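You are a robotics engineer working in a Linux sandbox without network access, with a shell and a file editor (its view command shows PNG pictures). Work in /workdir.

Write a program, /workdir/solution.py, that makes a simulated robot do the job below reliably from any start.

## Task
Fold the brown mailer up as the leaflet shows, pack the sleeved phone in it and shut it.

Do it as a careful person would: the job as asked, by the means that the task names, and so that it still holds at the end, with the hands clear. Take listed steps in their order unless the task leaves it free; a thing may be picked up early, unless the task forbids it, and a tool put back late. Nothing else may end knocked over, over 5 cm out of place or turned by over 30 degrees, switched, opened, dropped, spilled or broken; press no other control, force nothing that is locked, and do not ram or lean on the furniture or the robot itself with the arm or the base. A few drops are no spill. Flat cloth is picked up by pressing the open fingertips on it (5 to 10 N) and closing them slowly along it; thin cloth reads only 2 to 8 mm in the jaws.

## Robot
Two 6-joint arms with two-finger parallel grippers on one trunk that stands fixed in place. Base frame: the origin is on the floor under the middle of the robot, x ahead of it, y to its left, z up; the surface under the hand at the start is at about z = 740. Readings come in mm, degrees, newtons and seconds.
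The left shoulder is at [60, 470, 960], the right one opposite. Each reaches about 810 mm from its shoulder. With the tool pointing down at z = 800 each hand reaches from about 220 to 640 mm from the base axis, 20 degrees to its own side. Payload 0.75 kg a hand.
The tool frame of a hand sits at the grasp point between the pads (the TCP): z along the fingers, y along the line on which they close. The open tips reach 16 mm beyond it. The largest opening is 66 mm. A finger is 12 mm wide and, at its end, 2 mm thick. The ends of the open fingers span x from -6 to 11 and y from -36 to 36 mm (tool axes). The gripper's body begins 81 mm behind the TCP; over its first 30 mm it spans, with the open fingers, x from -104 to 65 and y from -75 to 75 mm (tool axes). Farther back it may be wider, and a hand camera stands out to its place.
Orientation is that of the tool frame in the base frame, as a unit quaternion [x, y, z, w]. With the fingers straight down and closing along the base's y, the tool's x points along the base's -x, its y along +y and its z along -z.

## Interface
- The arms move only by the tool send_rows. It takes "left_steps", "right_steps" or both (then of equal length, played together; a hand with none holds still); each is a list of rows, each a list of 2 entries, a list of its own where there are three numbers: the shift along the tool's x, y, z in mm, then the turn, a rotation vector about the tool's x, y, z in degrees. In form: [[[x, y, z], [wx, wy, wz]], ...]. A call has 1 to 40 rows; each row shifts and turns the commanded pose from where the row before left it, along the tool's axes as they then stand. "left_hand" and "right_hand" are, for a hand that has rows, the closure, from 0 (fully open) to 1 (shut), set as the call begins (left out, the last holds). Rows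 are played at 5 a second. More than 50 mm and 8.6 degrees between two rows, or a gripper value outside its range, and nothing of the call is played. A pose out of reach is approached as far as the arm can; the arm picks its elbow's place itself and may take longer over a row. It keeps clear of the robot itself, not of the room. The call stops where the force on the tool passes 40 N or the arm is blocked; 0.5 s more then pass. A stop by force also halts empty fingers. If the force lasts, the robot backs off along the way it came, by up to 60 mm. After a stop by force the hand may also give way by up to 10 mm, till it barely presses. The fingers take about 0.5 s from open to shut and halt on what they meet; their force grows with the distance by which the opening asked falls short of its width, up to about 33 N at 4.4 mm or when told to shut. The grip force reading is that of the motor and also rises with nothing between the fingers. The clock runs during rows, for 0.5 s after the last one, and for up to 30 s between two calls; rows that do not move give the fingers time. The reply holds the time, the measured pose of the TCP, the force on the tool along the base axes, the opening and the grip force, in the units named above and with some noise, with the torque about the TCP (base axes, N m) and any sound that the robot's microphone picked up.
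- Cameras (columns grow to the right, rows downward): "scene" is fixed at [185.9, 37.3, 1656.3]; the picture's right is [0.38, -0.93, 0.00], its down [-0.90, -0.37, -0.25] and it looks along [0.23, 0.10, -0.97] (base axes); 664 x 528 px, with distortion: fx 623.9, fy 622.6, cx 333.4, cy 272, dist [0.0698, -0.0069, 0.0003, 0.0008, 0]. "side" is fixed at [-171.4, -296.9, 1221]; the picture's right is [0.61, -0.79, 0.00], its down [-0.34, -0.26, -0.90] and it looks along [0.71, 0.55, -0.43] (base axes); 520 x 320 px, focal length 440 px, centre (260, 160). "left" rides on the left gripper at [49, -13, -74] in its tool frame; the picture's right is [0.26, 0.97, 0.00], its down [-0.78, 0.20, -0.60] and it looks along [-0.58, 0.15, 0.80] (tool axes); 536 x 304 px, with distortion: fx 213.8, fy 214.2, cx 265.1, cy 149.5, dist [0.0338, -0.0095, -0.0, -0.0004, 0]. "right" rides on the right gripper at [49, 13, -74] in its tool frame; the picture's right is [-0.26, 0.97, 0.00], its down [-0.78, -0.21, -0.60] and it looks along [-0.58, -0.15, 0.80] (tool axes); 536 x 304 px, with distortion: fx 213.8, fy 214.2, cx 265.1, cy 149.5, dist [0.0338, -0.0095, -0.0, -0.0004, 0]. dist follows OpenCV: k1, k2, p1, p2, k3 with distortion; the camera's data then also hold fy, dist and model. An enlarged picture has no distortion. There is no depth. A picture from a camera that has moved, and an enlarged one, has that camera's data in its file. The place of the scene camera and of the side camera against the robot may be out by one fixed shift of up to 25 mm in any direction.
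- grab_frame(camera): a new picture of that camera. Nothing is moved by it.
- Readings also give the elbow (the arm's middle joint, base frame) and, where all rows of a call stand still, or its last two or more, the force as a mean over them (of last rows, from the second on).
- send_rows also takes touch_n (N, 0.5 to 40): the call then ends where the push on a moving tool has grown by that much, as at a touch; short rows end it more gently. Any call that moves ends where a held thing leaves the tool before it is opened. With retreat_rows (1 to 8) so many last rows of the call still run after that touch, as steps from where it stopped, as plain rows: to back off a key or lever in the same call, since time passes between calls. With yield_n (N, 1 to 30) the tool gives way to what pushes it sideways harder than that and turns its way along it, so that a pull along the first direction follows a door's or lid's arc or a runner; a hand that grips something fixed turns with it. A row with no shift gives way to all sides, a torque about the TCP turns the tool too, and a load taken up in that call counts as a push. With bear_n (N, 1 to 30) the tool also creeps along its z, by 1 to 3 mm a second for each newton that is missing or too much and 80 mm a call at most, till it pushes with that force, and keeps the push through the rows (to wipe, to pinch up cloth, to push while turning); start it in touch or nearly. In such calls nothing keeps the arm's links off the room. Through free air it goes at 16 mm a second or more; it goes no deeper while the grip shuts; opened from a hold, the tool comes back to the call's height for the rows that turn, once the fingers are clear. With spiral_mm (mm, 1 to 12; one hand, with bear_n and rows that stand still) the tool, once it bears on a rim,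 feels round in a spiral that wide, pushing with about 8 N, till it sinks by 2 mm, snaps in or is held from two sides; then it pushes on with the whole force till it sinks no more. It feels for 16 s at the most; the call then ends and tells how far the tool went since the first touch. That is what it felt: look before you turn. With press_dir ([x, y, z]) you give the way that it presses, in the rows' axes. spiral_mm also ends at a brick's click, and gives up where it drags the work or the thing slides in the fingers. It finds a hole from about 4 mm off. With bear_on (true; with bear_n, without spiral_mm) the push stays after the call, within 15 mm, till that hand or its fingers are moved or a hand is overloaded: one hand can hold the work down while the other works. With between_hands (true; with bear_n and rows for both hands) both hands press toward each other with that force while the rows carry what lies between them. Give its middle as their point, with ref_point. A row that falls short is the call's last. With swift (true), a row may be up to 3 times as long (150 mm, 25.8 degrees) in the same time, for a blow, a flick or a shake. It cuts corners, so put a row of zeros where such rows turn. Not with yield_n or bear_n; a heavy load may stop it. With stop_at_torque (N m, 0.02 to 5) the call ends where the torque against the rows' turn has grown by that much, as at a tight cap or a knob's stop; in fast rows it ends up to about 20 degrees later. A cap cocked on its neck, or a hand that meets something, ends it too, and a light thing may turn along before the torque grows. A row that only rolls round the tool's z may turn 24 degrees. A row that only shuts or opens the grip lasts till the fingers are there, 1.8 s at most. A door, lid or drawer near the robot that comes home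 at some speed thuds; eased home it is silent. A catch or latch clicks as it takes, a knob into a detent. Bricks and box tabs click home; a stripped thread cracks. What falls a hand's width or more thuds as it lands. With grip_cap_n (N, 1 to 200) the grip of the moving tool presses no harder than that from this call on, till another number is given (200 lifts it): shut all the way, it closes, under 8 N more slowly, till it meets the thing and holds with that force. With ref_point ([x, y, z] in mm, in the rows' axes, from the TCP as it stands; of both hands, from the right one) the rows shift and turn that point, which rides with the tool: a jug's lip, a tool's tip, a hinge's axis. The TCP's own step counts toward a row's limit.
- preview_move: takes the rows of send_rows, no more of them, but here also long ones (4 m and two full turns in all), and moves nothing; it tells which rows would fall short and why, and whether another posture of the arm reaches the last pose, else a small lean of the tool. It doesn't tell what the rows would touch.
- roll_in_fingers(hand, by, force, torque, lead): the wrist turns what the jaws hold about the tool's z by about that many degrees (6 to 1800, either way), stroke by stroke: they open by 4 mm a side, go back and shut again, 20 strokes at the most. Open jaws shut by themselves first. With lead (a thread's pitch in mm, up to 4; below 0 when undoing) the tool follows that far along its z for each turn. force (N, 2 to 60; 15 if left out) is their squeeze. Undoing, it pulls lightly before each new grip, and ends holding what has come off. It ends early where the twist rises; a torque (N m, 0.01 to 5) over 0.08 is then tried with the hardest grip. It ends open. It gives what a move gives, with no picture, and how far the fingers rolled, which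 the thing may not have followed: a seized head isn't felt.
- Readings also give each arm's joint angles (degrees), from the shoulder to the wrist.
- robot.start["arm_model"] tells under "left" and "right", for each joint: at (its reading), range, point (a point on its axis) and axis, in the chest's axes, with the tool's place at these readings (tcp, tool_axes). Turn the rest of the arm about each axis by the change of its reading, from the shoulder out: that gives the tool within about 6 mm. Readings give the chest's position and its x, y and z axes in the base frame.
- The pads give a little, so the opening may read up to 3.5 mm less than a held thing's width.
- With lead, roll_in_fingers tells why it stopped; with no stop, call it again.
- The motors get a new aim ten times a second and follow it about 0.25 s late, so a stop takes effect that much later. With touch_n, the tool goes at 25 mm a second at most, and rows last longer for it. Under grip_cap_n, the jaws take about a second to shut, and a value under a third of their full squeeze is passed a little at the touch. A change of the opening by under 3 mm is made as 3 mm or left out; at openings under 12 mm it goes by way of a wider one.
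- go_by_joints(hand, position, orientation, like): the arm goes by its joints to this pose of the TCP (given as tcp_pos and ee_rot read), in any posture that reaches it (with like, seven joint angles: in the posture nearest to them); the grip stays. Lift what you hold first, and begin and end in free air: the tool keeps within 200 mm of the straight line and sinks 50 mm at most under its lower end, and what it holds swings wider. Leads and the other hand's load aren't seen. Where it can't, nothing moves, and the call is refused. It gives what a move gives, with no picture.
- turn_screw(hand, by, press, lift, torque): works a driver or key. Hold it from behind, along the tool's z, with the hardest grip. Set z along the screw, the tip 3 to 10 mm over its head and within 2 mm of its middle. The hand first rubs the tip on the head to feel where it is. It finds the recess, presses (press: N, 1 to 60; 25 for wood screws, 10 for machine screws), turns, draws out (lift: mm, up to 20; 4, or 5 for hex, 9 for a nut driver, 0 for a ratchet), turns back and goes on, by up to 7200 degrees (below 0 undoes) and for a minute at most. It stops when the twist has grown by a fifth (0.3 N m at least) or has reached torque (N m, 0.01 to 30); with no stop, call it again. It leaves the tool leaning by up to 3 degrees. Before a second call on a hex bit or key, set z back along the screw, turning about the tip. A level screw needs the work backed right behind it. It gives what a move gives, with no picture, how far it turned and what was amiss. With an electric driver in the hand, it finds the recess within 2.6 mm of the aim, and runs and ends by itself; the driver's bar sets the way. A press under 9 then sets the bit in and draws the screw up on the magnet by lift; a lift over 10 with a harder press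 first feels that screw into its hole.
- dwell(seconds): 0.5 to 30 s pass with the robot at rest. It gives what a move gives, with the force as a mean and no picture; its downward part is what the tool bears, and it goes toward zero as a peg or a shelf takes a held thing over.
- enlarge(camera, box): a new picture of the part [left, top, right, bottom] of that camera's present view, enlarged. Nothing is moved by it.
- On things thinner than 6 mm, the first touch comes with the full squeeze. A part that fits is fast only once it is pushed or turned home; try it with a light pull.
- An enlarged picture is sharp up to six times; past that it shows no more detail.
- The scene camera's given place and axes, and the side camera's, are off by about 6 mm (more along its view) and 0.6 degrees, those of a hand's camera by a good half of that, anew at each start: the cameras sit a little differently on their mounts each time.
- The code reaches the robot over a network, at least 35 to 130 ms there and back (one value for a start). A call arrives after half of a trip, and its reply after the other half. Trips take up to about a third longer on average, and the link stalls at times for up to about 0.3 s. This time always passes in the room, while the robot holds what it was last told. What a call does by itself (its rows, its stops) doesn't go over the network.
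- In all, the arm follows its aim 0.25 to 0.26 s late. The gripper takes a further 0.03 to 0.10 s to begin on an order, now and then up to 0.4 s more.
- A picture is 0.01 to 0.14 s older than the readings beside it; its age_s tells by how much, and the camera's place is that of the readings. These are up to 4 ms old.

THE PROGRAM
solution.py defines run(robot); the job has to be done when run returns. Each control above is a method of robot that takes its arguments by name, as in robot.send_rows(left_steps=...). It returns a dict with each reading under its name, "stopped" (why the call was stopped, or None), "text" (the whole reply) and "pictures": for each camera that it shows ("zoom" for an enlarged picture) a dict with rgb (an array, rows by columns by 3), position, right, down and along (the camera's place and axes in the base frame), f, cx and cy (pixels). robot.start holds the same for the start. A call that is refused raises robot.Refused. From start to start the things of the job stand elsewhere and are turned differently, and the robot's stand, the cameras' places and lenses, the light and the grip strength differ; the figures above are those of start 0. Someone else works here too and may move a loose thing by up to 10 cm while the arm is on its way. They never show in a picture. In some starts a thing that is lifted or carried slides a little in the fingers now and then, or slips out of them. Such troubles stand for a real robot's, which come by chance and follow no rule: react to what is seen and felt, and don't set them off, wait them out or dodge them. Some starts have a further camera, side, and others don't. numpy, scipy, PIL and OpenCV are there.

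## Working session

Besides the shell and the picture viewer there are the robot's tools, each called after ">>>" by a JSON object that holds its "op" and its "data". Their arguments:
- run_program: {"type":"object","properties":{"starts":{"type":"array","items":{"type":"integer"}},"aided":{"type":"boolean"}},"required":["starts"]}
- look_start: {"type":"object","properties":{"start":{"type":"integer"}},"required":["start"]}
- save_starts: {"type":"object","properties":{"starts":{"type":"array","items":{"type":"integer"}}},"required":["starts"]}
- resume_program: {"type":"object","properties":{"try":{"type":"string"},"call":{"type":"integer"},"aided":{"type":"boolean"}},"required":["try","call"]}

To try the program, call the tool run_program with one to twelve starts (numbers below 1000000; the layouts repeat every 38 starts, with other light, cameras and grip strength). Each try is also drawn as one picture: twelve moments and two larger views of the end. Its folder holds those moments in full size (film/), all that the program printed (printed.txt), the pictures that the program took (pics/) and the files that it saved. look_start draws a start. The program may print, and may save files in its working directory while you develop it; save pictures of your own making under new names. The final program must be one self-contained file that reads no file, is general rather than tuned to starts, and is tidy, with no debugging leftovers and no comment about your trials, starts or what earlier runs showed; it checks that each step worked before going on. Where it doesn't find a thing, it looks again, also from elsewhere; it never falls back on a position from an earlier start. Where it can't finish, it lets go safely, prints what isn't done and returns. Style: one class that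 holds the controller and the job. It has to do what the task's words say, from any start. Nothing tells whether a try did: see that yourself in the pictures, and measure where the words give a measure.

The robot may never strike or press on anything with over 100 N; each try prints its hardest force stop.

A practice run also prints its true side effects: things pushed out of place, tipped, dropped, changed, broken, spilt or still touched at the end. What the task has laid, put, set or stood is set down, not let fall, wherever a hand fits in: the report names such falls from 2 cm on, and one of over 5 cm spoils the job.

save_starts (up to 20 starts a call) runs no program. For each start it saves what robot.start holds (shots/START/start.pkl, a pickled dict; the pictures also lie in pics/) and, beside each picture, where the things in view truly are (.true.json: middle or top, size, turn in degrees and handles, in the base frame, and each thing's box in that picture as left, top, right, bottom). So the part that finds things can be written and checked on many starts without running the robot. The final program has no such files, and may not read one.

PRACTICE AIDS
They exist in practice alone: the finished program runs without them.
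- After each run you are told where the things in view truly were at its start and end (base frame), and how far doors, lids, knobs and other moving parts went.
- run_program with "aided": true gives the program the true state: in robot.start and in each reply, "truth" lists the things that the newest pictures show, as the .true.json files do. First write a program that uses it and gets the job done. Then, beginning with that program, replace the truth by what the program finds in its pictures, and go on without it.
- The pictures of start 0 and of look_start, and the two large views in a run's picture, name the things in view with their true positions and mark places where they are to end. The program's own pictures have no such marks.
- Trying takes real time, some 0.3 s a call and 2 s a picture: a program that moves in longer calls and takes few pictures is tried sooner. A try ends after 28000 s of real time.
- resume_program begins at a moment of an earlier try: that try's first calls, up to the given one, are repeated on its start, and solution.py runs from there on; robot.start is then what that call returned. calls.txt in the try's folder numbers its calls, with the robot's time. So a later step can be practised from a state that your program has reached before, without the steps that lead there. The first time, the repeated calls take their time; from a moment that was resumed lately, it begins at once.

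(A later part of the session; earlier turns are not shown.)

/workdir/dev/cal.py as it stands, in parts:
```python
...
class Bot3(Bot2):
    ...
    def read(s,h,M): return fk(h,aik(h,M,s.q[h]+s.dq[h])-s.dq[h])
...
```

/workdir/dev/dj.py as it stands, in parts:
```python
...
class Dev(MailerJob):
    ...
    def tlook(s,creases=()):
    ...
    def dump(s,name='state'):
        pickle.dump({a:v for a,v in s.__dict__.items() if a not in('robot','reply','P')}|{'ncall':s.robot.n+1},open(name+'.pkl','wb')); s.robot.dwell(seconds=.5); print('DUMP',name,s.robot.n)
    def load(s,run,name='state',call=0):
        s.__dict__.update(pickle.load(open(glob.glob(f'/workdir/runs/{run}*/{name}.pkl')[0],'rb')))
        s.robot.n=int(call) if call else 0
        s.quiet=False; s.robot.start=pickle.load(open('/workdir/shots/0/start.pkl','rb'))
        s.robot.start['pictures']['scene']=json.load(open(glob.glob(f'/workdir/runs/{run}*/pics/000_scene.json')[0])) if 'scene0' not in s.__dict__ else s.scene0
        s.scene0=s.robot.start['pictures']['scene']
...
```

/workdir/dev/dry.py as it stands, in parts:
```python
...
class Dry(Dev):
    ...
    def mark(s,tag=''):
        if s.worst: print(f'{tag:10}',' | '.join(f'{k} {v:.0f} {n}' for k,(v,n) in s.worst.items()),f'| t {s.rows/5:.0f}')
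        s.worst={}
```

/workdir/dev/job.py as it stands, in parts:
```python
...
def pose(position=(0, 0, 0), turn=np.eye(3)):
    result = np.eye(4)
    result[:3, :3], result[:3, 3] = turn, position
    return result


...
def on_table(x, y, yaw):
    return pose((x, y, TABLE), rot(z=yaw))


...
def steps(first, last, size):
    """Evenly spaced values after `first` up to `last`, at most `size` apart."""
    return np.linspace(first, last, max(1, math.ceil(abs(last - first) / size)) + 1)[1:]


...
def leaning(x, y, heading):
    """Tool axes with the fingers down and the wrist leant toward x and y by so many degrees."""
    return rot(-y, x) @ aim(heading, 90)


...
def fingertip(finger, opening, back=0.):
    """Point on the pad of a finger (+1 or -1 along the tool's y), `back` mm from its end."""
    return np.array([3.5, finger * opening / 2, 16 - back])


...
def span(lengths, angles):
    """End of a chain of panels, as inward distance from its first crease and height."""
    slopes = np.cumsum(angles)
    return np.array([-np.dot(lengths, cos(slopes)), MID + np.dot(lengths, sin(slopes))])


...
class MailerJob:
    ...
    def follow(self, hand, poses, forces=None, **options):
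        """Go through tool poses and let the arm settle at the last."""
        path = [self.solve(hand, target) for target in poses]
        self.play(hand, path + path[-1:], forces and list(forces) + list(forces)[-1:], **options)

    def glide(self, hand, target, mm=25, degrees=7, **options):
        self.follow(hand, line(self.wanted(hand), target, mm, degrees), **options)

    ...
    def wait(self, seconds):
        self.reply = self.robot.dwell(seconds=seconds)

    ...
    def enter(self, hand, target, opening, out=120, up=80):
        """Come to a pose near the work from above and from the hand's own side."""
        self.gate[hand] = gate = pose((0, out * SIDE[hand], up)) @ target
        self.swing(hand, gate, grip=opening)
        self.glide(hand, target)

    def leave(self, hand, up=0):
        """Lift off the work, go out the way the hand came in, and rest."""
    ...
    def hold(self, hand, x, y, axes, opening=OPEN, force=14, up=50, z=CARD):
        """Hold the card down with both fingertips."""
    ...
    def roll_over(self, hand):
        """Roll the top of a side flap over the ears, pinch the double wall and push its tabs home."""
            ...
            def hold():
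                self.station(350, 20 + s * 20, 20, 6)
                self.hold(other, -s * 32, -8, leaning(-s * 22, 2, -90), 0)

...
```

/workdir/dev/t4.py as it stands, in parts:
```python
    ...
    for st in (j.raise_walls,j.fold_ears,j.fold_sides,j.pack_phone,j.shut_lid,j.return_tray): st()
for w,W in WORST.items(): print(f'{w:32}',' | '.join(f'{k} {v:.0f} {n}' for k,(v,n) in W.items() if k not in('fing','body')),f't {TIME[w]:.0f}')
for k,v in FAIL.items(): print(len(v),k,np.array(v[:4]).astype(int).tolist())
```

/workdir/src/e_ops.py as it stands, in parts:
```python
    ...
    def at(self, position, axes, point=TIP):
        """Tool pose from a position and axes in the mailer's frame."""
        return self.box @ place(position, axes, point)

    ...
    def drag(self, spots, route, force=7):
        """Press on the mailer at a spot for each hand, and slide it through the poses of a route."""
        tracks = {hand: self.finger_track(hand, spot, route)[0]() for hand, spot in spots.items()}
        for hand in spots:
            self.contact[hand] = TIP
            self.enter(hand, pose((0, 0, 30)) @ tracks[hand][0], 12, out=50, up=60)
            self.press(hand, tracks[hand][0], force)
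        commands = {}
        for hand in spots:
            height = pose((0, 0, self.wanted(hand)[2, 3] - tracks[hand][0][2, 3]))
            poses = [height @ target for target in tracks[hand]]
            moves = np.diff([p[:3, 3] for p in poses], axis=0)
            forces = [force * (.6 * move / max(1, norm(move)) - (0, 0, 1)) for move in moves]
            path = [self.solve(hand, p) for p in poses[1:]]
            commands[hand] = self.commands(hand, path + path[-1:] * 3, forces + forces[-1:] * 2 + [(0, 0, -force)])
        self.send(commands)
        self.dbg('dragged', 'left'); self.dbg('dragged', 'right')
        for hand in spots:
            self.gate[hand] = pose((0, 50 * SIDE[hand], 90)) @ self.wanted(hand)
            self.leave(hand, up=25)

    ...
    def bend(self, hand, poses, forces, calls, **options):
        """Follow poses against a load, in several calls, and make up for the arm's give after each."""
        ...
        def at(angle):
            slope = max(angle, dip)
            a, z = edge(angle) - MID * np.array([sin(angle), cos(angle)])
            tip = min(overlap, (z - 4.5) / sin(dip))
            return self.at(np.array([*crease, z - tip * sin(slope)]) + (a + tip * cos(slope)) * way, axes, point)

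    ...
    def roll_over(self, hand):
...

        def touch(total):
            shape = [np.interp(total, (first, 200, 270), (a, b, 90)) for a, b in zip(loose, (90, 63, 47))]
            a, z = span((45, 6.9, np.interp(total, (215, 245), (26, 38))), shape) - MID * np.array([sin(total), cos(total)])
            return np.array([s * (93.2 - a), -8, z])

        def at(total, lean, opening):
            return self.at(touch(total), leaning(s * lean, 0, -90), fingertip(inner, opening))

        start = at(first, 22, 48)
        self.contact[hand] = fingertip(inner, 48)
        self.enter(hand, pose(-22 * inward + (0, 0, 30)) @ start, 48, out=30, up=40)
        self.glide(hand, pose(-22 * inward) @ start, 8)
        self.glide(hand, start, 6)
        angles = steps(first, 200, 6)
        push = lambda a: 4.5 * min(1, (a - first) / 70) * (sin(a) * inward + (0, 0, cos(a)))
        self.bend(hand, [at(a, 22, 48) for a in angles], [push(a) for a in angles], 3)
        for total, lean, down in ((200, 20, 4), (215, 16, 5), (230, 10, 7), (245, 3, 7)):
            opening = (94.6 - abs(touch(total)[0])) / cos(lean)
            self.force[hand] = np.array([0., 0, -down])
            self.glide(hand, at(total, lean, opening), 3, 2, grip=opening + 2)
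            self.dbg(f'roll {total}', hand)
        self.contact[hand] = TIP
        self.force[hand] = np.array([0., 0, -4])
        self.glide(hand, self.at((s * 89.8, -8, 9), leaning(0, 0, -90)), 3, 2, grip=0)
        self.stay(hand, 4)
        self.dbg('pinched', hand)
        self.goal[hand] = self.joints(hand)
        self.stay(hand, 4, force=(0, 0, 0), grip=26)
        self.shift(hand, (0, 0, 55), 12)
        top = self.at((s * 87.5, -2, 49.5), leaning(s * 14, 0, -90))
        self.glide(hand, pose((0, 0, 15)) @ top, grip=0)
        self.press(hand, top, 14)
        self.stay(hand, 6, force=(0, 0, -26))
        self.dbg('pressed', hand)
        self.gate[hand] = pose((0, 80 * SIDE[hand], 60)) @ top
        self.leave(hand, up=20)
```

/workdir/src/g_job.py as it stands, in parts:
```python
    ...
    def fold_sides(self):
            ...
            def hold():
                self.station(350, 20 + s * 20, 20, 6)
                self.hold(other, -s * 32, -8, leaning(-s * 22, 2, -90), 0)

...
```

```bash
cd /workdir/runs; ls; grep -l HEARD */printed.txt; for r in 045 046 047 048 049 050; do echo == $r; grep -n -B6 -A3 'HEARD' $r*/printed.txt | cut -c1-330 | head -40; done
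```

```text
003_start0
004_start29
005_start28
006_start28
007_start25
008_start20
008_start25
008_start7
009_start25
010_start25
011_start25
012_start25
013_start25
014_start25
015_start25
016_start25
016_start28
016_start7
017_start25
018_start25
019_start25
020_start25
021_start25
022_start25
023_start25
024_start25
025_start25
026_start25
027_start25
028_start25
029_start25
030_start25
031_start25
032_start25
033_start25
034_start25
035_start25
036_start25
037_start25
038_start25
039_start25
040_start25
041_start25
042_start25
043_start25
044_start25
045_start25
046_start25
047_start25
048_start25
049_start25
050_start25
051_start25
052_start25
053_start25
054_start40
055_start40
056_start40
057_start40
058_start40
059_start40
060_start40
061_start40
062_start40
063_start40
064_start40
065_start40
066_start40
067_start41
068_start41
069_start41
050_start25/printed.txt
== 045
== 046
== 047
== 048
== 049
== 050
15-bend pt [-65.6  -7.7  38.7] err [-8.2  0.6 -9.6] w 47.7 g 0.0 F [-4.9 -3.2  3.9] oF [ 0.6  1.  13.9] {'Ltop': 91.0, 'Louter': 86.9, 'Linner': 26.1} [358.0, -15.0, 741.0] -89.0 0
16-roll 200 pt [-66.   -8.   35.7] err [-5.   0.1 -6.5] w 36.9 g 0.4 F [-4.8 -4.   3.4] oF [-1.   1.4 14.4] {'Linner': 33.6, 'Louter': 85.5} [358.0, -15.0, 741.0] -89.0 0
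17-roll 215 pt [-68.9  -8.1  28.6] err [-5.2 -0.1 -6.7] w 33.1 g 0.5 F [-4.4 -3.4  4.3] oF [ 1.1  1.8 14.1] {'Ltop': 98.5, 'Louter': 88.0, 'Linner': 38.7} [358.0, -15.0, 741.0] -89.0 0
18-roll 230 pt [-70.5  -9.3  14.9] err [-7.1 -1.4 -9.8] w 33.1 g 0.7 F [-5.2 -3.6  3.3] oF [ 0.3  0.9 14.7] {'Linner': 56.0, 'Lwing': -3.2} [358.0, -15.0, 741.0] -89.0 0
19-roll 245 pt [-69.7 -10.    7.2] err [-1.6 -1.9 -6.5] w 27.6 g 1.1 F [-3.8 -4.9  6.3] oF [-1.3  1.8 14.4] {'Linner': 59.8, 'lid': 3.8} [358.0, -15.0, 741.0] -89.0 0
20-pinched pt [-90.   -8.    6.1] err [-0.2  0.  -2.9] w 8.1 g 32.7 F [-5.7 -5.3  6.5] oF [ 0.5  0.8 14.8] {'Louter': 90.0, 'Linner': 109.0, 'Lfe': 89.5, 'Ltop': 71.2} [359.0, -16.0, 741.0] -90.0 0
21:HEARD click, click
22-pressed pt [-90.4   0.5  47.5] err [-0.6  0.1 -0.8] w 0.0 g 25.5 F [ 7.2  3.2 37.5] oF [-0.6  3.  13.6] {'Ltop': 87.5, 'Linner': 93.0, 'Lwing': -1.5, 'back': 89.3, 'lid': 5.6} [359.0, -16.0, 741.0] -90.0 0
23-LOOK [358.  -16.3] -90.0 {'front': 89.5, 'back': 87.9, 'lid': 5.4, 'tuck': 9.2, 'Louter': 89.3, 'Ltop': 87.6, 'Linner': 91.5, 'Lfe': 89.4, 'Lbe': 89.4, 'Lwing': -1.4, 'Router': 89.4, 'Rtop': 83.8, 'Rinner': 95.2, 'Rfe': 89.4, 'Rbe': 89.4}
24-DUMP tray
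```

```bash
cd /workdir/runs; for r in 046 047 048 049 050; do echo == $r; cut -c1-260 $r*/printed.txt | tail -22; done
```

```text
== 046
bend pt [90.7 -9.1 65.3] err [ 0.9 -1.   0.3] w 47.9 g 0.0 F [ 6.  -3.8  2.3] oF [-0.5 -1.4 18.7] {'Rtop': 48.5, 'Rinner': 31.1, 'Router': 63.4} [355.0, 46.0, 741.0] -92.0 0
bend pt [74.9 -8.9 52.9] err [ 2.8 -1.7 -2.2] w 47.9 g 0.5 F [ 4.4 -1.6  3.8] oF [ 0.4 -1.6 18.1] {'Rtop': 63.3, 'Rinner': 39.3, 'Router': 73.6} [355.0, 46.0, 741.0] -92.0 0
bend pt [61.5 -8.9 42.3] err [ 1.4 -2.3 -1.1] w 48.0 g 0.6 F [ 5.5 -5.2  5.4] oF [-0.2 -1.  17.3] {'Router': 90.6, 'Rinner': 47.8, 'Rfe': 90.1, 'Rbe': 107.1, 'back': 81.0} [355.0, 46.0, 741.0] -92.0 0
roll 200 pt [63.5 -9.1 41. ] err [ 2.6 -1.  -1.3] w 37.2 g 1.2 F [ 5.6 -3.7  4.2] oF [-0.7 -2.1 18.9] {'Rtop': 60.2, 'Rinner': 55.8, 'Router': 89.2, 'Rbe': 102.1} [355.0, 46.0, 741.0] -92.0 0
roll 215 pt [67.1 -9.6 31.7] err [ 3.5 -1.6 -3.6] w 33.3 g 0.7 F [ 5.6 -3.6  4.2] oF [-0.  -2.  20.1] {'Rtop': 77.0, 'Router': 87.9, 'Rinner': 58.8, 'Rbe': 90.8} [355.0, 46.0, 741.0] -92.0 0
roll 230 pt [ 67.6 -11.9  19. ] err [ 4.4 -3.9 -5.5] w 33.4 g 0.3 F [ 5.  -3.9  4. ] oF [-0.  -1.7 18. ] {'Rinner': 70.8, 'Rtop': 80.5, 'Rbe': 89.0, 'back': 82.2} [355.0, 46.0, 741.0] -92.0 0
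roll 245 pt [ 72.2 -12.7   7.8] err [ 4.  -4.6 -5.8] w 27.4 g 1.0 F [ 5.7 -3.   3.9] oF [-0.7 -0.6 19. ] {'Rinner': 83.2} [355.0, 46.0, 741.0] -92.0 0
pinched pt [ 88.3 -12.5   7.1] err [-1.5 -4.5 -1.9] w 8.1 g 33.0 F [ 0.6 -2.1  0.7] oF [ 0.  -1.1 17.9] {'Router': 89.9, 'Rinner': 108.1, 'Rtop': 72.2} [356.0, 47.0, 741.0] -92.0 0
pushed pt [ 88.4 -12.3   7.1] err [-1.4 -4.3 -1.9] w 8.5 g 14.2 F [ 1.6 -2.5  9.3] oF [ 1.  -0.1 17.6] {} [356.0, 47.0, 741.0] -92.0 0
pushed pt [ 88.5 -12.1   6.9] err [-1.3 -4.1 -2.1] w 8.5 g 14.6 F [-8.2  3.5 19.7] oF [ 1.1 -0.3 16.5] {'Rinner': 106.2, 'Rtop': 74.1} [356.0, 47.0, 741.0] -92.0 0
opened pt [ 87.7 -12.6   6.5] err [-0.8 -0.6 -0.5] w 25.6 g 0.1 F [ 5.2 -2.3  2.1] oF [-0.4 -2.  17.7] {'Rinner': 104.7} [356.0, 47.0, 741.0] -92.0 0
LOOK [355.8  46.4] -92.0 {'front': 87.2, 'back': 82.9, 'lid': 6.9, 'tuck': 9.5, 'Lfe': 84.5, 'Lbe': 90.7, 'Router': 89.6, 'Rtop': 74.1, 'Rinner': 104.7, 'Rfe': 89.5, 'Rbe': 90.7}
DUMP rolled
== 047
p8 pt [86.4 -4.2 50.1] err [ 0.4  0.  -0.3] w 0.0 g 26.0 F [-4.2  4.2  9.3] oF [ 0.3 -0.8 18.1] {'Rtop': 78.1, 'Rinner': 100.8} [356.0, 46.0, 741.0] -92.0 0
SOUND heard: click, click ["right joints allow a turn about the tool's z of", 'heard']
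p14 pt [86.6 -4.3 49.8] err [ 0.5 -0.  -0.6] w 0.0 g 25.8 F [-9.9  8.7 16.4] oF [ 0.5 -1.8 16.7] {'Rtop': 80.7, 'Rinner': 98.3, 'back': 86.3} [356.0, 46.0, 741.0] -92.0 0

p20 pt [86.8 -4.2 49.7] err [ 0.7 -0.  -0.7] w 0.0 g 25.7 F [-10.2   7.9  19.7] oF [ 0.3 -0.9 17.2] {} [356.0, 46.0, 741.0] -92.0 0

p28 pt [87.  -4.3 49.5] err [ 0.9 -0.1 -0.9] w 0.0 g 26.4 F [-12.4  10.4  24.5] oF [ 1.6 -0.3 17. ] {'Rtop': 83.4, 'Rinner': 95.6} [356.0, 46.0, 741.0] -92.0 0
ght_gripper_force: 26.4
right_joint angles: [53.9, 36.6, 0.0, 87.9, 7.6, 45.2, -132.9]
right_elbow: [193.0, -287.1, 1166.1]
right joints allow a turn about the tool's z of: [300.0, -40.0]
chest position: [-0.4, 0.2, 959.9]
chest axes: [[1.0, 0.0, 0.0003], [0.0, 1.0, -0.0002], [-0.0003, 0.0002, 1.0]]
LOOK [355.8  46. ] -92.1 {'front': 88.0, 'back': 87.1, 'lid': 6.8, 'tuck': 9.5, 'Lfe': 84.5, 'Lbe': 90.7, 'Router': 89.3, 'Rtop': 84.1, 'Rinner': 94.9, 'Rfe': 89.4, 'Rbe': 90.7}
DUMP pressed
LOOK [358.1  46.7] -92.9 {'front': 88.0, 'back': 87.1, 'lid': 6.8, 'tuck': 9.4, 'Lfe': 84.5, 'Lbe': 90.7, 'Router': 89.3, 'Rtop': 84.1, 'Rinner': 94.9, 'Rfe': 89.4, 'Rbe': 90.7}
DUMP free
== 048
  File "<frozen runpy>", line 203, in _run_module_as_main
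  File "<frozen runpy>", line 88, in _run_code
  File "solution.py", line 9, in run
    j.raise_flap(h,(s*93.2,-4),90+s*90,leaning(s*42,0,-90+s*10),side_span,12,200,3.5,overlap=11); j.tlook(); j.dump('raised')
    ~~~~~~~~~~~~^^^^^^^^^^^^^^^^^^^^^^^^^^^^^^^^^^^^^^^^^^^^^^^^^^^^^^^^^^^^^^^^^^^^^^^^^^^^^^^^
  File "/workdir/dev/job.py", line 512, in raise_flap
    self.glide(hand, start, 6)
    ~~~~~~~~~~^^^^^^^^^^^^^^^^
  File "/workdir/dev/job.py", line 350, in glide
    self.follow(hand, line(self.wanted(hand), target, mm, degrees), **options)
    ~~~~~~~~~~~^^^^^^^^^^^^^^^^^^^^^^^^^^^^^^^^^^^^^^^^^^^^^^^^^^^^^^^^^^^^^^^
  File "/workdir/dev/job.py", line 347, in follow
    self.play(hand, path + path[-1:], forces and list(forces) + list(forces)[-1:], **options)
    ~~~~~~~~~^^^^^^^^^^^^^^^^^^^^^^^^^^^^^^^^^^^^^^^^^^^^^^^^^^^^^^^^^^^^^^^^^^^^^^^^^^^^^^^^
  File "/workdir/dev/job.py", line 342, in play
    self.send({hand: self.commands(hand, path, forces)}, **options)
    ~~~~~~~~~^^^^^^^^^^^^^^^^^^^^^^^^^^^^^^^^^^^^^^^^^^^^^^^^^^^^^^
  File "/workdir/dev/job.py", line 335, in send
    raise Trouble(cause)
job.Trouble: stopped in row 4 (left hand): the force on the tool passed its limit at 52 N (the readings are from after the stop); the commanded pose is now the measured one
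== 049
  File "<frozen runpy>", line 203, in _run_module_as_main
  File "<frozen runpy>", line 88, in _run_code
  File "solution.py", line 9, in run
    j.raise_flap(h,(s*93.2,-4),90+s*90,leaning(s*42,0,-90+s*10),side_span,12,200,3.5,overlap=11); j.tlook(); j.dump('raised')
    ~~~~~~~~~~~~^^^^^^^^^^^^^^^^^^^^^^^^^^^^^^^^^^^^^^^^^^^^^^^^^^^^^^^^^^^^^^^^^^^^^^^^^^^^^^^^
  File "/workdir/dev/job.py", line 516, in raise_flap
    self.glide(hand, start, 5, touch_n=20)
    ~~~~~~~~~~^^^^^^^^^^^^^^^^^^^^^^^^^^^^
  File "/workdir/dev/job.py", line 350, in glide
    self.follow(hand, line(self.wanted(hand), target, mm, degrees), **options)
    ~~~~~~~~~~~^^^^^^^^^^^^^^^^^^^^^^^^^^^^^^^^^^^^^^^^^^^^^^^^^^^^^^^^^^^^^^^
  File "/workdir/dev/job.py", line 347, in follow
    self.play(hand, path + path[-1:], forces and list(forces) + list(forces)[-1:], **options)
    ~~~~~~~~~^^^^^^^^^^^^^^^^^^^^^^^^^^^^^^^^^^^^^^^^^^^^^^^^^^^^^^^^^^^^^^^^^^^^^^^^^^^^^^^^
  File "/workdir/dev/job.py", line 342, in play
    self.send({hand: self.commands(hand, path, forces)}, **options)
    ~~~~~~~~~^^^^^^^^^^^^^^^^^^^^^^^^^^^^^^^^^^^^^^^^^^^^^^^^^^^^^^
  File "/workdir/dev/job.py", line 335, in send
    raise Trouble(cause)
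job.Trouble: stopped in row 3 (left hand): the force on the tool changed by as much as was asked; the commanded pose now lies on the row's line, as far along as the tool got
== 050
bend pt [-183.3   -3.3    4.3] err [-4.9  1.8 -3.9] w 29.7 g 0.9 F [-4.3 -4.2  2.7] oF [-1.7  3.2 14.1] {} [359.0, -15.0, 741.0] -89.0 0
under pt [-183.3   -3.3    4.3] err [-4.9  1.8 -3.9] w 29.7 g 0.9 F [-4.3 -4.2  2.7] oF [-1.7  3.2 14.1] {} [359.0, -15.0, 741.0] -89.0 0
bend pt [-153.5   -1.7   57.5] err [-1.8  2.2 -1.1] w 29.8 g 0.6 F [-2.6 -1.7 -3.7] oF [-0.2  2.8 14. ] {'Linner': 26.9, 'Ltop': 9.1, 'Louter': 29.2} [359.0, -15.0, 741.0] -89.0 0
bend pt [-93.6  -5.2  80.2] err [-1.8  0.3 -3.5] w 29.8 g 0.6 F [-5.3 -4.8  1.6] oF [-0.1  1.8 14.4] {'Linner': 24.7, 'Ltop': 7.7, 'Louter': 79.0, 'Lfe': 88.6} [359.0, -15.0, 741.0] -89.0 0
bend pt [-63.   -3.8  66.1] err [-2.8  1.  -3.5] w 29.4 g 0.1 F [-5.1 -2.6  6.5] oF [-0.6  1.  14.4] {'Linner': 38.3, 'Ltop': 30.3, 'Louter': 90.6, 'Lfe': 90.0} [359.0, -15.0, 741.0] -89.0 0
bend pt [-58.   -3.3  41.4] err [-3.   1.7 -3.2] w 29.2 g 0.0 F [2.3 1.4 6.2] oF [-0.3  1.4 14.1] {'Linner': 32.5, 'Ltop': 82.1, 'Lwing': -4.2, 'lid': 2.1} [358.0, -15.0, 741.0] -89.0 0
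held pt [-59.6  -3.5  39.5] err [-5.   2.1 -5.1] w 28.9 g 0.0 F [0.7 2.2 7.3] oF [ 0.5  1.3 14.1] {'Linner': 22.6, 'Ltop': 97.9, 'Louter': 88.1} [358.0, -15.0, 741.0] -89.0 0
off pt [-120.7   -2.4   87.7] err [-2.6  1.7 -4.6] w 29.7 g 0.1 F [ 4.4  5.2 -2.8] oF [ 0.8  2.  13.7] {'Linner': 19.8, 'Lwing': -1.5, 'Ltop': 56.9, 'Louter': 51.0, 'Lfe': 86.0, 'Lbe': 89.0, 'lid': 5.4} [358.0, -15.0, 741.0] -89.0 0
LOOK [358.2 -15.4] -89.2 {'front': 89.5, 'back': 87.9, 'lid': 5.4, 'tuck': 9.3, 'Louter': 51.0, 'Ltop': 56.9, 'Linner': 19.8, 'Lfe': 86.0, 'Lbe': 89.0, 'Router': 89.4, 'Rtop': 83.9, 'Rinner': 95.2, 'Rfe': 89.4, 'Rbe': 90.7}
DUMP raised
bend pt [-92.9  -7.9  59.2] err [-4.4  0.1 -5.2] w 47.7 g 0.1 F [-5.1 -3.8  2.2] oF [ 0.6  1.4 14.9] {'Ltop': 68.2, 'Louter': 60.9} [358.0, -15.0, 741.0] -89.0 0
bend pt [-73.5  -7.7  49.2] err [-5.5  0.4 -7.8] w 47.7 g 0.0 F [-5.6 -5.   2.7] oF [ 0.4  1.5 14.5] {'Ltop': 81.5, 'Linner': 23.9, 'Louter': 76.0, 'Lfe': 88.3} [358.0, -15.0, 741.0] -89.0 0
bend pt [-65.6  -7.7  38.7] err [-8.2  0.6 -9.6] w 47.7 g 0.0 F [-4.9 -3.2  3.9] oF [ 0.6  1.  13.9] {'Ltop': 91.0, 'Louter': 86.9, 'Linner': 26.1} [358.0, -15.0, 741.0] -89.0 0
roll 200 pt [-66.   -8.   35.7] err [-5.   0.1 -6.5] w 36.9 g 0.4 F [-4.8 -4.   3.4] oF [-1.   1.4 14.4] {'Linner': 33.6, 'Louter': 85.5} [358.0, -15.0, 741.0] -89.0 0
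roll 215 pt [-68.9  -8.1  28.6] err [-5.2 -0.1 -6.7] w 33.1 g 0.5 F [-4.4 -3.4  4.3] oF [ 1.1  1.8 14.1] {'Ltop': 98.5, 'Louter': 88.0, 'Linner': 38.7} [358.0, -15.0, 741.0] -89.0 0
roll 230 pt [-70.5  -9.3  14.9] err [-7.1 -1.4 -9.8] w 33.1 g 0.7 F [-5.2 -3.6  3.3] oF [ 0.3  0.9 14.7] {'Linner': 56.0, 'Lwing': -3.2} [358.0, -15.0, 741.0] -89.0 0
roll 245 pt [-69.7 -10.    7.2] err [-1.6 -1.9 -6.5] w 27.6 g 1.1 F [-3.8 -4.9  6.3] oF [-1.3  1.8 14.4] {'Linner': 59.8, 'lid': 3.8} [358.0, -15.0, 741.0] -89.0 0
pinched pt [-90.   -8.    6.1] err [-0.2  0.  -2.9] w 8.1 g 32.7 F [-5.7 -5.3  6.5] oF [ 0.5  0.8 14.8] {'Louter': 90.0, 'Linner': 109.0, 'Lfe': 89.5, 'Ltop': 71.2} [359.0, -16.0, 741.0] -90.0 0
HEARD click, click
pressed pt [-90.4   0.5  47.5] err [-0.6  0.1 -0.8] w 0.0 g 25.5 F [ 7.2  3.2 37.5] oF [-0.6  3.  13.6] {'Ltop': 87.5, 'Linner': 93.0, 'Lwing': -1.5, 'back': 89.3, 'lid': 5.6} [359.0, -16.0, 741.0] -90.0 0
LOOK [358.  -16.3] -90.0 {'front': 89.5, 'back': 87.9, 'lid': 5.4, 'tuck': 9.2, 'Louter': 89.3, 'Ltop': 87.6, 'Linner': 91.5, 'Lfe': 89.4, 'Lbe': 89.4, 'Lwing': -1.4, 'Router': 89.4, 'Rtop': 83.8, 'Rinner': 95.2, 'Rfe': 89.4, 'Rbe': 89.4}
DUMP tray
```

```bash
cd /workdir/dev; cat > t5.py <<'E'
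from dry import *
A={'front':88,'back':84,'lid':6,'tuck':15,'left front ear':87,'right front ear':87,'left back ear':85,'right back ear':85,'right outer':52,'right top':38,'right inner':26}
j=Dry(on_table(350,40,-90),A); j.far=512
j.skip=('right outer','right top','right inner','right front ear','right back ear')
j.hold('left',-32,-8,leaning(-22,2,-90),0); j.mark('hold')
j.roll_over('right')
E
python3 t5.py; grep -n "back" ../runs/068*/printed.txt | cut -c1-200 | tail; grep -n "back" ../runs/067*/printed.txt | cut -c1-200 | tail -5
```

```text
hold       fing 12 l:Lfe | body 4 l:tuck | tab 63 l: | slab 62 l: | -x -401 l: | lee 13 l:j6 | hands 99 l: | t 6
bend       fing 30 r: | body 29 r:Rwing | tab 117 r: | slab 82 r: | -x -404 r: | lee 17 r:j6 | hands 82 r: | t 12
bend       fing 30 r: | body 11 r:Rwing | tab 107 r: | slab 76 r: | -x -404 r: | lee 23 r:j5 | hands 65 r: | t 13
bend       fing 30 r: | body 4 r:Rwing | tab 95 r: | slab 71 r: | -x -404 r: | lee 22 r:j5 | hands 56 r: | t 14
roll 200   fing 30 r: | body 4 r:Rwing | tab 99 r: | slab 72 r: | -x -404 r: | lee 24 r:j5 | hands 48 r: | t 15
roll 215   fing 30 r: | body 4 r:Rwing | tab 103 r: | slab 72 r: | -x -404 r: | lee 28 r:j5 | hands 38 r: | t 16
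roll 230   fing 30 r: | body 4 r:Rwing | tab 104 r: | slab 70 r: | -x -404 r: | lee 30 r:j5 | hands 22 r: | t 17
roll 245   fing 28 r:front | body 4 r:Rwing | tab 102 r: | slab 69 r: | -x -404 r: | lee 27 r:j2 | hands 10 r: | t 18
pinched    fing 26 r:front | body 4 r:Rwing | tab 99 r: | slab 68 r: | -x -404 r: | lee 26 r:j2 | hands 11 r: | t 19
pressed    fing 26 r:front | body 0 r:Rwing | tab 99 r: | slab 68 r: | -x -410 r: | lee 26 r:j2 | hands 12 r: | t 26
1:STEP fold the right back ear 0
7:STEP fold the left back ear 0
22:STEP lift the back wall 0
23:LOOK [351.   22.3] 1.1 {'back': 44.7, 'tuck': 17.5}
24:STEP raise the back wall 0
26:LOOK [322.9  70.4] -90.0 {'front': 87.8, 'back': 43.5, 'Rfe': -21.0}
27:LOOK [321.9  70.4] -90.1 {'back': 80.99962919978898, 'lid': 7.0, 'Lbe': -1.3}
```

```bash
cd /workdir; python3 - <<'E'
import re
p='src/e_ops.py'; s=open(p).read()
s=s.replace("return self.at(touch(total), leaning(s * lean, 0, -90), fingertip(inner, opening))","return self.at(touch(total), leaning(s * lean, -9, -90), fingertip(inner, opening))")
s=s.replace("self.at((s * 89.8, -8, 9), leaning(0, 0, -90))","self.at((s * 89.8, -8, 11), leaning(0, -9, -90))")
s=s.replace("top = self.at((s * 87.5, -2, 49.5), leaning(s * 14, 0, -90))","top = self.at((s * 87.5, -2, 49.5), leaning(s * 14, -10, -90))")
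open(p,'w').write(s)
p='src/g_job.py'; s=open(p).read()
s=s.replace("leaning(-s * 22, 2, -90), 0)","leaning(-s * 22, -5, -90), 0)")
open(p,'w').write(s)
E
cd dev; sed -i 's/leaning(-22,2,-90)/leaning(-22,-5,-90)/' t5.py; python3 t5.py; sed -i "s/if k not in('fing','body')/if k not in('fing',)/" t4.py; timeout 550 python3 t4.py 3
cat > /workdir/solution.py <<'E'
import sys; sys.path.insert(0,'/workdir/dev')
from dj import *
def run(robot):
    j=Dev(robot); j.load('069','held',533)
    j.roll_over('right'); j.leave('left',10); j.tlook(); j.dump('rolled')
E
```

```text
hold       fing 11 l:Lfe | body 4 l:tuck | tab 60 l: | slab 61 l: | -x -402 l: | lee 11 l:j5 | hands 99 l: | t 6
bend       fing 30 r: | body 30 r: | tab 110 r: | slab 61 r: | -x -390 r: | lee 10 r:j5 | hands 80 r: | t 12
bend       fing 30 r: | body 22 r:Rwing | tab 100 r: | slab 56 r: | -x -390 r: | lee 12 r:j5 | hands 64 r: | t 13
bend       fing 30 r: | body 18 r:Rwing | tab 88 r: | slab 52 r: | -x -390 r: | lee 12 r:j5 | hands 54 r: | t 14
roll 200   fing 30 r: | body 18 r:Rwing | tab 92 r: | slab 53 r: | -x -390 r: | lee 14 r:j5 | hands 46 r: | t 15
roll 215   fing 30 r:front | body 18 r:Rwing | tab 96 r: | slab 53 r: | -x -390 r: | lee 17 r:j5 | hands 36 r: | t 16
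roll 230   fing 25 r:front | body 18 r:Rwing | tab 97 r: | slab 51 r: | -x -389 r: | lee 24 r:j5 | hands 21 r: | t 17
roll 245   fing 20 r:front | body 18 r:Rwing | tab 98 r: | slab 50 r: | -x -389 r: | lee 29 r:j5 | hands 9 r: | t 18
pinched    fing 19 r:front | body 19 r:Rwing | tab 98 r: | slab 50 r: | -x -389 r: | lee 29 r:j2 | hands 11 r: | t 19
pressed    fing 19 r:front | body 17 r:Rwing | tab 98 r: | slab 50 r: | -x -394 r: | lee 23 r:j5 | hands 12 r: | t 25
lift the front wall              body 30 r: | tab 55 r: | slab 36 r: | -x -411 r: | lee 2 r:j2 | hands 99 r: t 38
lift the tuck flap               body 30 l: | tab 54 l: | slab 102 l: | -x -462 l: | lee 21 l:j5 | hands 99 l: t 37
raise the front wall             body 22 l:lid | tab 25 l: | slab 42 r: | -x -433 r: | lee 7 r:j5 | hands 15 r: t 43
lift the back wall               body 13 r:front | tab 36 l: | slab 62 r: | -x -474 l: | lee 7 r:j5 | hands 12 l: t 44
move the mailer                  body 0 r:lid | tab 115 r: | slab 31 r: | -x -485 r: | lee 14 r:j6 | hands 99 r: t 12
raise the back wall              body 29 r:Rinner | tab 22 r: | slab 37 l: | -x -637 l: | lee 10 l:j5 | hands 99 r: t 50
fold the right back ear          body 10 r:Rwing | tab 23 r: | slab 93 r: | -x -519 r: | lee 11 r:j5 | hands 99 l: t 43
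fold the right front ear         body 10 r:Rwing | tab 25 l: | slab 40 r: | -x -459 l: | lee 24 r:j3 | hands 99 r: t 39
fold the left back ear           body 10 l:Lwing | tab 23 l: | slab 97 l: | -x -528 l: | lee 14 l:j5 | hands 99 r: t 43
fold the left front ear          body 10 l:Lwing | tab 25 r: | slab 48 l: | -x -442 r: | lee 22 r:j5 | hands 99 l: t 39
lift the right side flap         body 2 r:Rwing | tab 51 r: | slab 55 r: | -x -421 r: | lee 14 r:j2 | hands 99 r: t 38
raise the right side wall        body 0 l:lid | tab 33 r: | slab 37 r: | -x -417 r: | lee 0 r:j6 | hands 43 r: t 58
roll the right side wall over    body 0 l:lid | tab 60 l: | slab 37 r: | -x -407 l: | lee 7 r:j5 | hands 9 r: t 35
lift the left side flap          body 0 l:Lwing | tab 51 l: | slab 58 l: | -x -418 l: | lee 20 l:j2 | hands 99 l: t 37
raise the left side wall         body 0 r:lid | tab 33 l: | slab 36 l: | -x -412 l: | lee 5 l:j6 | hands 43 l: t 59
roll the left side wall over     body 0 r:lid | tab 60 r: | slab 39 l: | -x -412 r: | lee 6 l:j5 | hands 9 l: t 34
pack the phone                   body 0 r:tuck | tab 98 r: | slab 79 r: | -x -503 r: | lee 20 r:j2 | hands 99 r: t 24
bend the left wing               body 30 r: | tab 106 l: | slab 94 l: | -x -545 l: | lee 5 l:j6 | hands 99 r: t 44
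bend the right wing              body 30 l: | tab 106 r: | slab 117 r: | -x -550 r: | lee 5 r:j6 | hands 99 l: t 44
bend the tuck flap               body 27 r:tuck | tab 114 r: | slab 132 r: | -x -521 r: | lee 24 r:j3 | hands 99 r: t 26
shut the lid                     body 0 l:tuck | tab 82 l: | slab 38 r: | -x -510 l: | lee 24 l:j3 | hands 3 r: t 47
slide the mailer aside           body 30 l: | tab 128 l: | slab 128 l: | -x -475 l: | lee 21 l:j2 | hands 99 l: t 16
slide the tray back              body 30 r: | tab 95 r: | slab 100 r: | -x -523 r: | lee 12 r:j6 | hands 99 r: t 18
```

>>> {"op": "resume_program", "data": {"try": "069_start41", "call": 533, "aided": true}}

```text
start 41: the program ran to its end; ended at 1175 s after 43 calls; force stops 0; side effects: rb tray was pushed out of place; picture: runs/070_start41/film.png
truly, at the start (base frame, mm): brown mailer middle [461.0, 198.0, 741.0], turned -8.0 degrees; sleeved phone middle [462.0, -77.0, 756.0], turned 25.0 degrees; brown mailer inside top [462.0, 202.0, 743.0], turned -8.0 degrees; blue parts tray middle [462.0, -77.0, 745.0], turned 25.0 degrees; brown mailer left front ear middle [339.0, 140.0, 741.0], turned to -0.0 degrees (shut 90.0, open 0.0); brown mailer left back ear middle [359.0, 289.0, 741.0], turned to 0.0 degrees (shut 90.0, open 0.0); brown mailer front wall middle [450.0, 123.0, 741.0], turned to 0.0 degrees (shut 90.0, open 0.0); brown mailer left lid wing middle [385.0, 364.0, 741.0], turned to 0.0 degrees (shut 90.0, open 0.0); brown mailer left inner wall middle [295.0, 222.0, 741.0], turned to 0.0 degrees (shut 90.0, open 0.0); brown mailer left wall top middle [321.0, 218.0, 741.0], turned to 0.0 degrees (shut 90.0, open 0.0); brown mailer left outer wall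 middle [346.0, 215.0, 741.0], turned to 0.0 degrees (shut 90.0, open 0.0); brown mailer back wall middle [472.0, 274.0, 741.0], turned to -0.0 degrees (shut 90.0, open 0.0); brown mailer lid middle [482.0, 348.0, 741.0], turned to -0.0 degrees (shut 90.0, open 0.0); brown mailer right front ear middle [563.0, 108.0, 741.0], turned to -0.0 degrees (shut 90.0, open 0.0); brown mailer tuck flap middle [492.0, 419.0, 741.0], turned to -0.0 degrees (shut 90.0, open 0.0); brown mailer right lid wing middle [579.0, 337.0, 741.0], turned to 0.0 degrees (shut 90.0, open 0.0)
truly, at the end (base frame, mm): brown mailer middle [355.0, 38.0, 741.0], turned -91.0 degrees; sleeved phone middle [404.0, -337.0, 756.0], turned 24.0 degrees; brown mailer inside top [359.0, 38.0, 743.0], turned -91.0 degrees; brown mailer left inner wall middle [357.0, 206.0, 742.0], turned to -0.0 degrees (shut 90.0, open 0.0); brown mailer left lid wing middle [418.0, 136.0, 840.0], turned to 0.2 degrees (shut 90.0, open 0.0); blue parts tray middle [404.0, -337.0, 745.0], turned 24.0 degrees; brown mailer left front ear middle [325.0, 130.0, 764.0], turned to 87.2 degrees (shut 90.0, open 0.0); brown mailer left wall top middle [357.0, 180.0, 742.0], turned to 0.3 degrees (shut 90.0, open 0.0); brown mailer left outer wall middle [357.0, 154.0, 742.0], turned to 0.4 degrees (shut 90.0, open 0.0); brown mailer left back ear middle [390.0, 130.0, 766.0], turned to 83.8 degrees (shut 90.0, open 0.0); brown mailer right wall top middle [354.0, -85.0, 779.0], turned to 38.7 degrees (shut 90.0, open 0.0); brown mailer right inner wall middle [354.0, -66.0, 793.0], turned to 63.7 degrees (shut 90.0, open 0.0); brown mailer tuck flap middle [414.0, 38.0, 909.0], turned to 17.1 degrees (shut 90.0, open 0.0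); brown mailer right lid wing middle [417.0, -60.0, 840.0], turned to -0.8 degrees (shut 90.0, open 0.0); brown mailer right front ear middle [323.0, -53.0, 764.0], turned to 85.0 degrees (shut 90.0, open 0.0); brown mailer right outer wall middle [354.0, -70.0, 758.0], turned to 48.2 degrees (shut 90.0, open 0.0)
truly, parts that move: brown mailer left front ear turns from 90 (shut) to 0 (open) degrees: -0 at the start, -0 to 87.5 on the way, 87.2 at the end; brown mailer left back ear turns from 90 (shut) to 0 (open) degrees: 0 at the start, 0 to 84 on the way, 83.8 at the end; brown mailer front wall turns from 90 (shut) to 0 (open) degrees: 0 at the start, 0 to 89.9 on the way, 87.6 at the end; brown mailer left lid wing turns from 90 (shut) to 0 (open) degrees: 0 at the start, 0 to 0.2 on the way, 0.2 at the end; brown mailer left inner wall turns from 90 (shut) to 0 (open) degrees: 0 at the start, 0 to 0 on the way, -0 at the end; brown mailer left wall top turns from 90 (shut) to 0 (open) degrees: 0 at the start, 0 to 0.4 on the way, 0.3 at the end; brown mailer left outer wall turns from 90 (shut) to 0 (open) degrees: 0 at the start, 0 to 0.4 on the way, 0.4 at the end; brown mailer back wall turns from 90 (shut) to 0 (open) degrees: -0 at the start, -0 to 84.8 on the way, 82.1 at the end
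bend pt [88.4 -8.2 63.3] err [ 0.1 -0.1 -1.3] w 48.3 g 0.0 F [ 5.  -3.3  2. ] oF [-2.9 -2.4 18.8] {'Rtop': 48.4, 'Rinner': 31.0, 'Router': 72.0, 'front': 87.7, 'Rfe': 87.4, 'Lfe': 87.2, 'Rbe': 85.6, 'Lbe': 83.8, 'back': 78.2, 'lid': 6.1} [355.0, 39.0, 741.0] -91.0 0
bend pt [72.8 -8.5 50.6] err [ 2.1 -0.7 -3.8] w 48.3 g 0.1 F [ 3.7 -1.7  3.2] oF [-3.1 -1.8 18.8] {'Rtop': 61.3, 'Rinner': 37.9, 'Router': 84.7, 'Rfe': 88.9, 'Rbe': 88.0} [355.0, 39.0, 741.0] -91.0 0
bend pt [64.9 -8.8 39.8] err [ 4.5 -1.4 -4.9] w 48.3 g 0.0 F [ 3.2 -2.9  4. ] oF [-3.5 -1.7 18.1] {'Rtop': 67.7, 'Router': 90.5, 'Rinner': 45.8, 'Rbe': 97.4} [355.0, 39.0, 741.0] -91.0 0
roll 200 pt [64.6 -9.1 37.5] err [ 3.4 -1.2 -4.6] w 36.5 g 0.8 F [ 6.2 -2.6  4.5] oF [-2.4 -0.7 19. ] {'Rtop': 69.3, 'Rinner': 50.0, 'Router': 87.4, 'Rbe': 91.4} [355.0, 39.0, 741.0] -91.0 0
roll 215 pt [ 66.9 -10.3  30. ] err [ 3.3 -2.3 -5.2] w 33.2 g 0.5 F [ 4.9 -2.7  2.6] oF [-3.1 -1.6 18.3] {'Rtop': 67.4, 'Rinner': 66.1, 'Rbe': 89.9} [355.0, 39.0, 741.0] -91.0 0
roll 230 pt [ 68.2 -11.   16.9] err [ 3.9 -3.  -7.5] w 31.3 g 0.3 F [ 4.5 -3.2  2.7] oF [-3.3 -1.9 17.8] {'Rinner': 83.3, 'Rtop': 65.2, 'back': 79.4} [355.0, 39.0, 741.0] -91.0 0
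roll 245 pt [ 71.5 -11.7   5.7] err [ 3.4 -3.6 -7.9] w 27.5 g 0.6 F [ 4.  -2.8  2.6] oF [-2.2 -0.8 17.7] {'Rinner': 92.9, 'Rtop': 63.1} [355.0, 39.0, 741.0] -91.0 0
pinched pt [ 93.  -11.2   3.8] err [ 3.2 -3.2 -7.2] w 8.2 g 32.4 F [ 6.9 -4.4  0.3] oF [-2.7 -2.  18.8] {'Router': 90.4, 'Rinner': 117.0, 'back': 81.6} [355.0, 39.0, 741.0] -90.0 0
pressed pt [88.4 -1.5 49.5] err [ 2.1 -0.1 -1.3] w 0.0 g 25.4 F [-5.9  5.5 27.1] oF [-1.5 -0.3 16.2] {'Rinner': 85.4, 'Rtop': 37.8, 'Rfe': 85.0, 'Router': 47.9, 'Rbe': 85.4, 'back': 83.9} [355.0, 39.0, 741.0] -91.0 0
LOOK [351.2  40.7] -90.1 {'Router': 48.2, 'Rtop': 38.7, 'Rinner': 63.7}
DUMP rolled 576
```

```bash
cd /workdir; python3 - <<'E'
p='src/e_ops.py'; s=open(p).read()
a=s.index("        def touch(total):"); b=s.index("        self.contact[hand] = TIP\n        self.force[hand] = np.array([0., 0, -4])")
s=s[:a]+'''        def touch(total):
            shape = [np.interp(total, (first, 175, 215, 270), (a, b, c, 90)) for a, b, c in zip(loose, (90, 55, 30), (90, 88, 37))]
            lever = np.interp(total, (first, 175, 215, 245), (20, 13, 13, 36))
            a, z = span((45, 6.9, lever), shape) - MID * np.array([sin(total), cos(total)])
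            return np.array([s * (93.2 - a), -8, z])

        def at(total, lean, opening):
            return self.at(touch(total), leaning(s * lean, -7, -90), fingertip(inner, opening))

        start = at(first, 22, 48)
        self.contact[hand] = fingertip(inner, 48)
        self.enter(hand, pose(-22 * inward + (0, 0, 30)) @ start, 48, out=30, up=40)
        self.glide(hand, pose(-22 * inward) @ start, 8)
        self.glide(hand, start, 6)
        angles = steps(first, 215, 5)
        push = lambda a: 9 * min(1, (a - first) / 80) * (sin(min(a, 185)) * inward + (0, 0, cos(min(a, 185))))
        extra = self.bend(hand, [at(a, 22, 48) for a in angles], [push(a) for a in angles], 5)
        self.follow(hand, [pose(extra) @ at(215, 22, 48)])
        self.wait(5)
        self.dbg('held', hand)
        for total, lean, down in ((215, 16, 8), (230, 10, 5), (245, 3, 3)):
            opening = (94.6 - abs(touch(total)[0])) / cos(lean)
            self.force[hand] = np.array([0., 0, -down])
            self.glide(hand, at(total, lean, opening), 3, 2, grip=opening + 2)
            self.dbg(f'roll {total}', hand)
'''+s[b:]
s=s.replace("self.force[hand] = np.array([0., 0, -4])\n        self.glide(hand, self.at((s * 89.8, -8, 11), leaning(0, -9, -90))","self.force[hand] = np.array([0., 0, -2])\n        self.glide(hand, self.at((s * 89.8, -8, 11), leaning(0, -7, -90))")
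open(p,'w').write(s)
E
```

```text
(no output)
```

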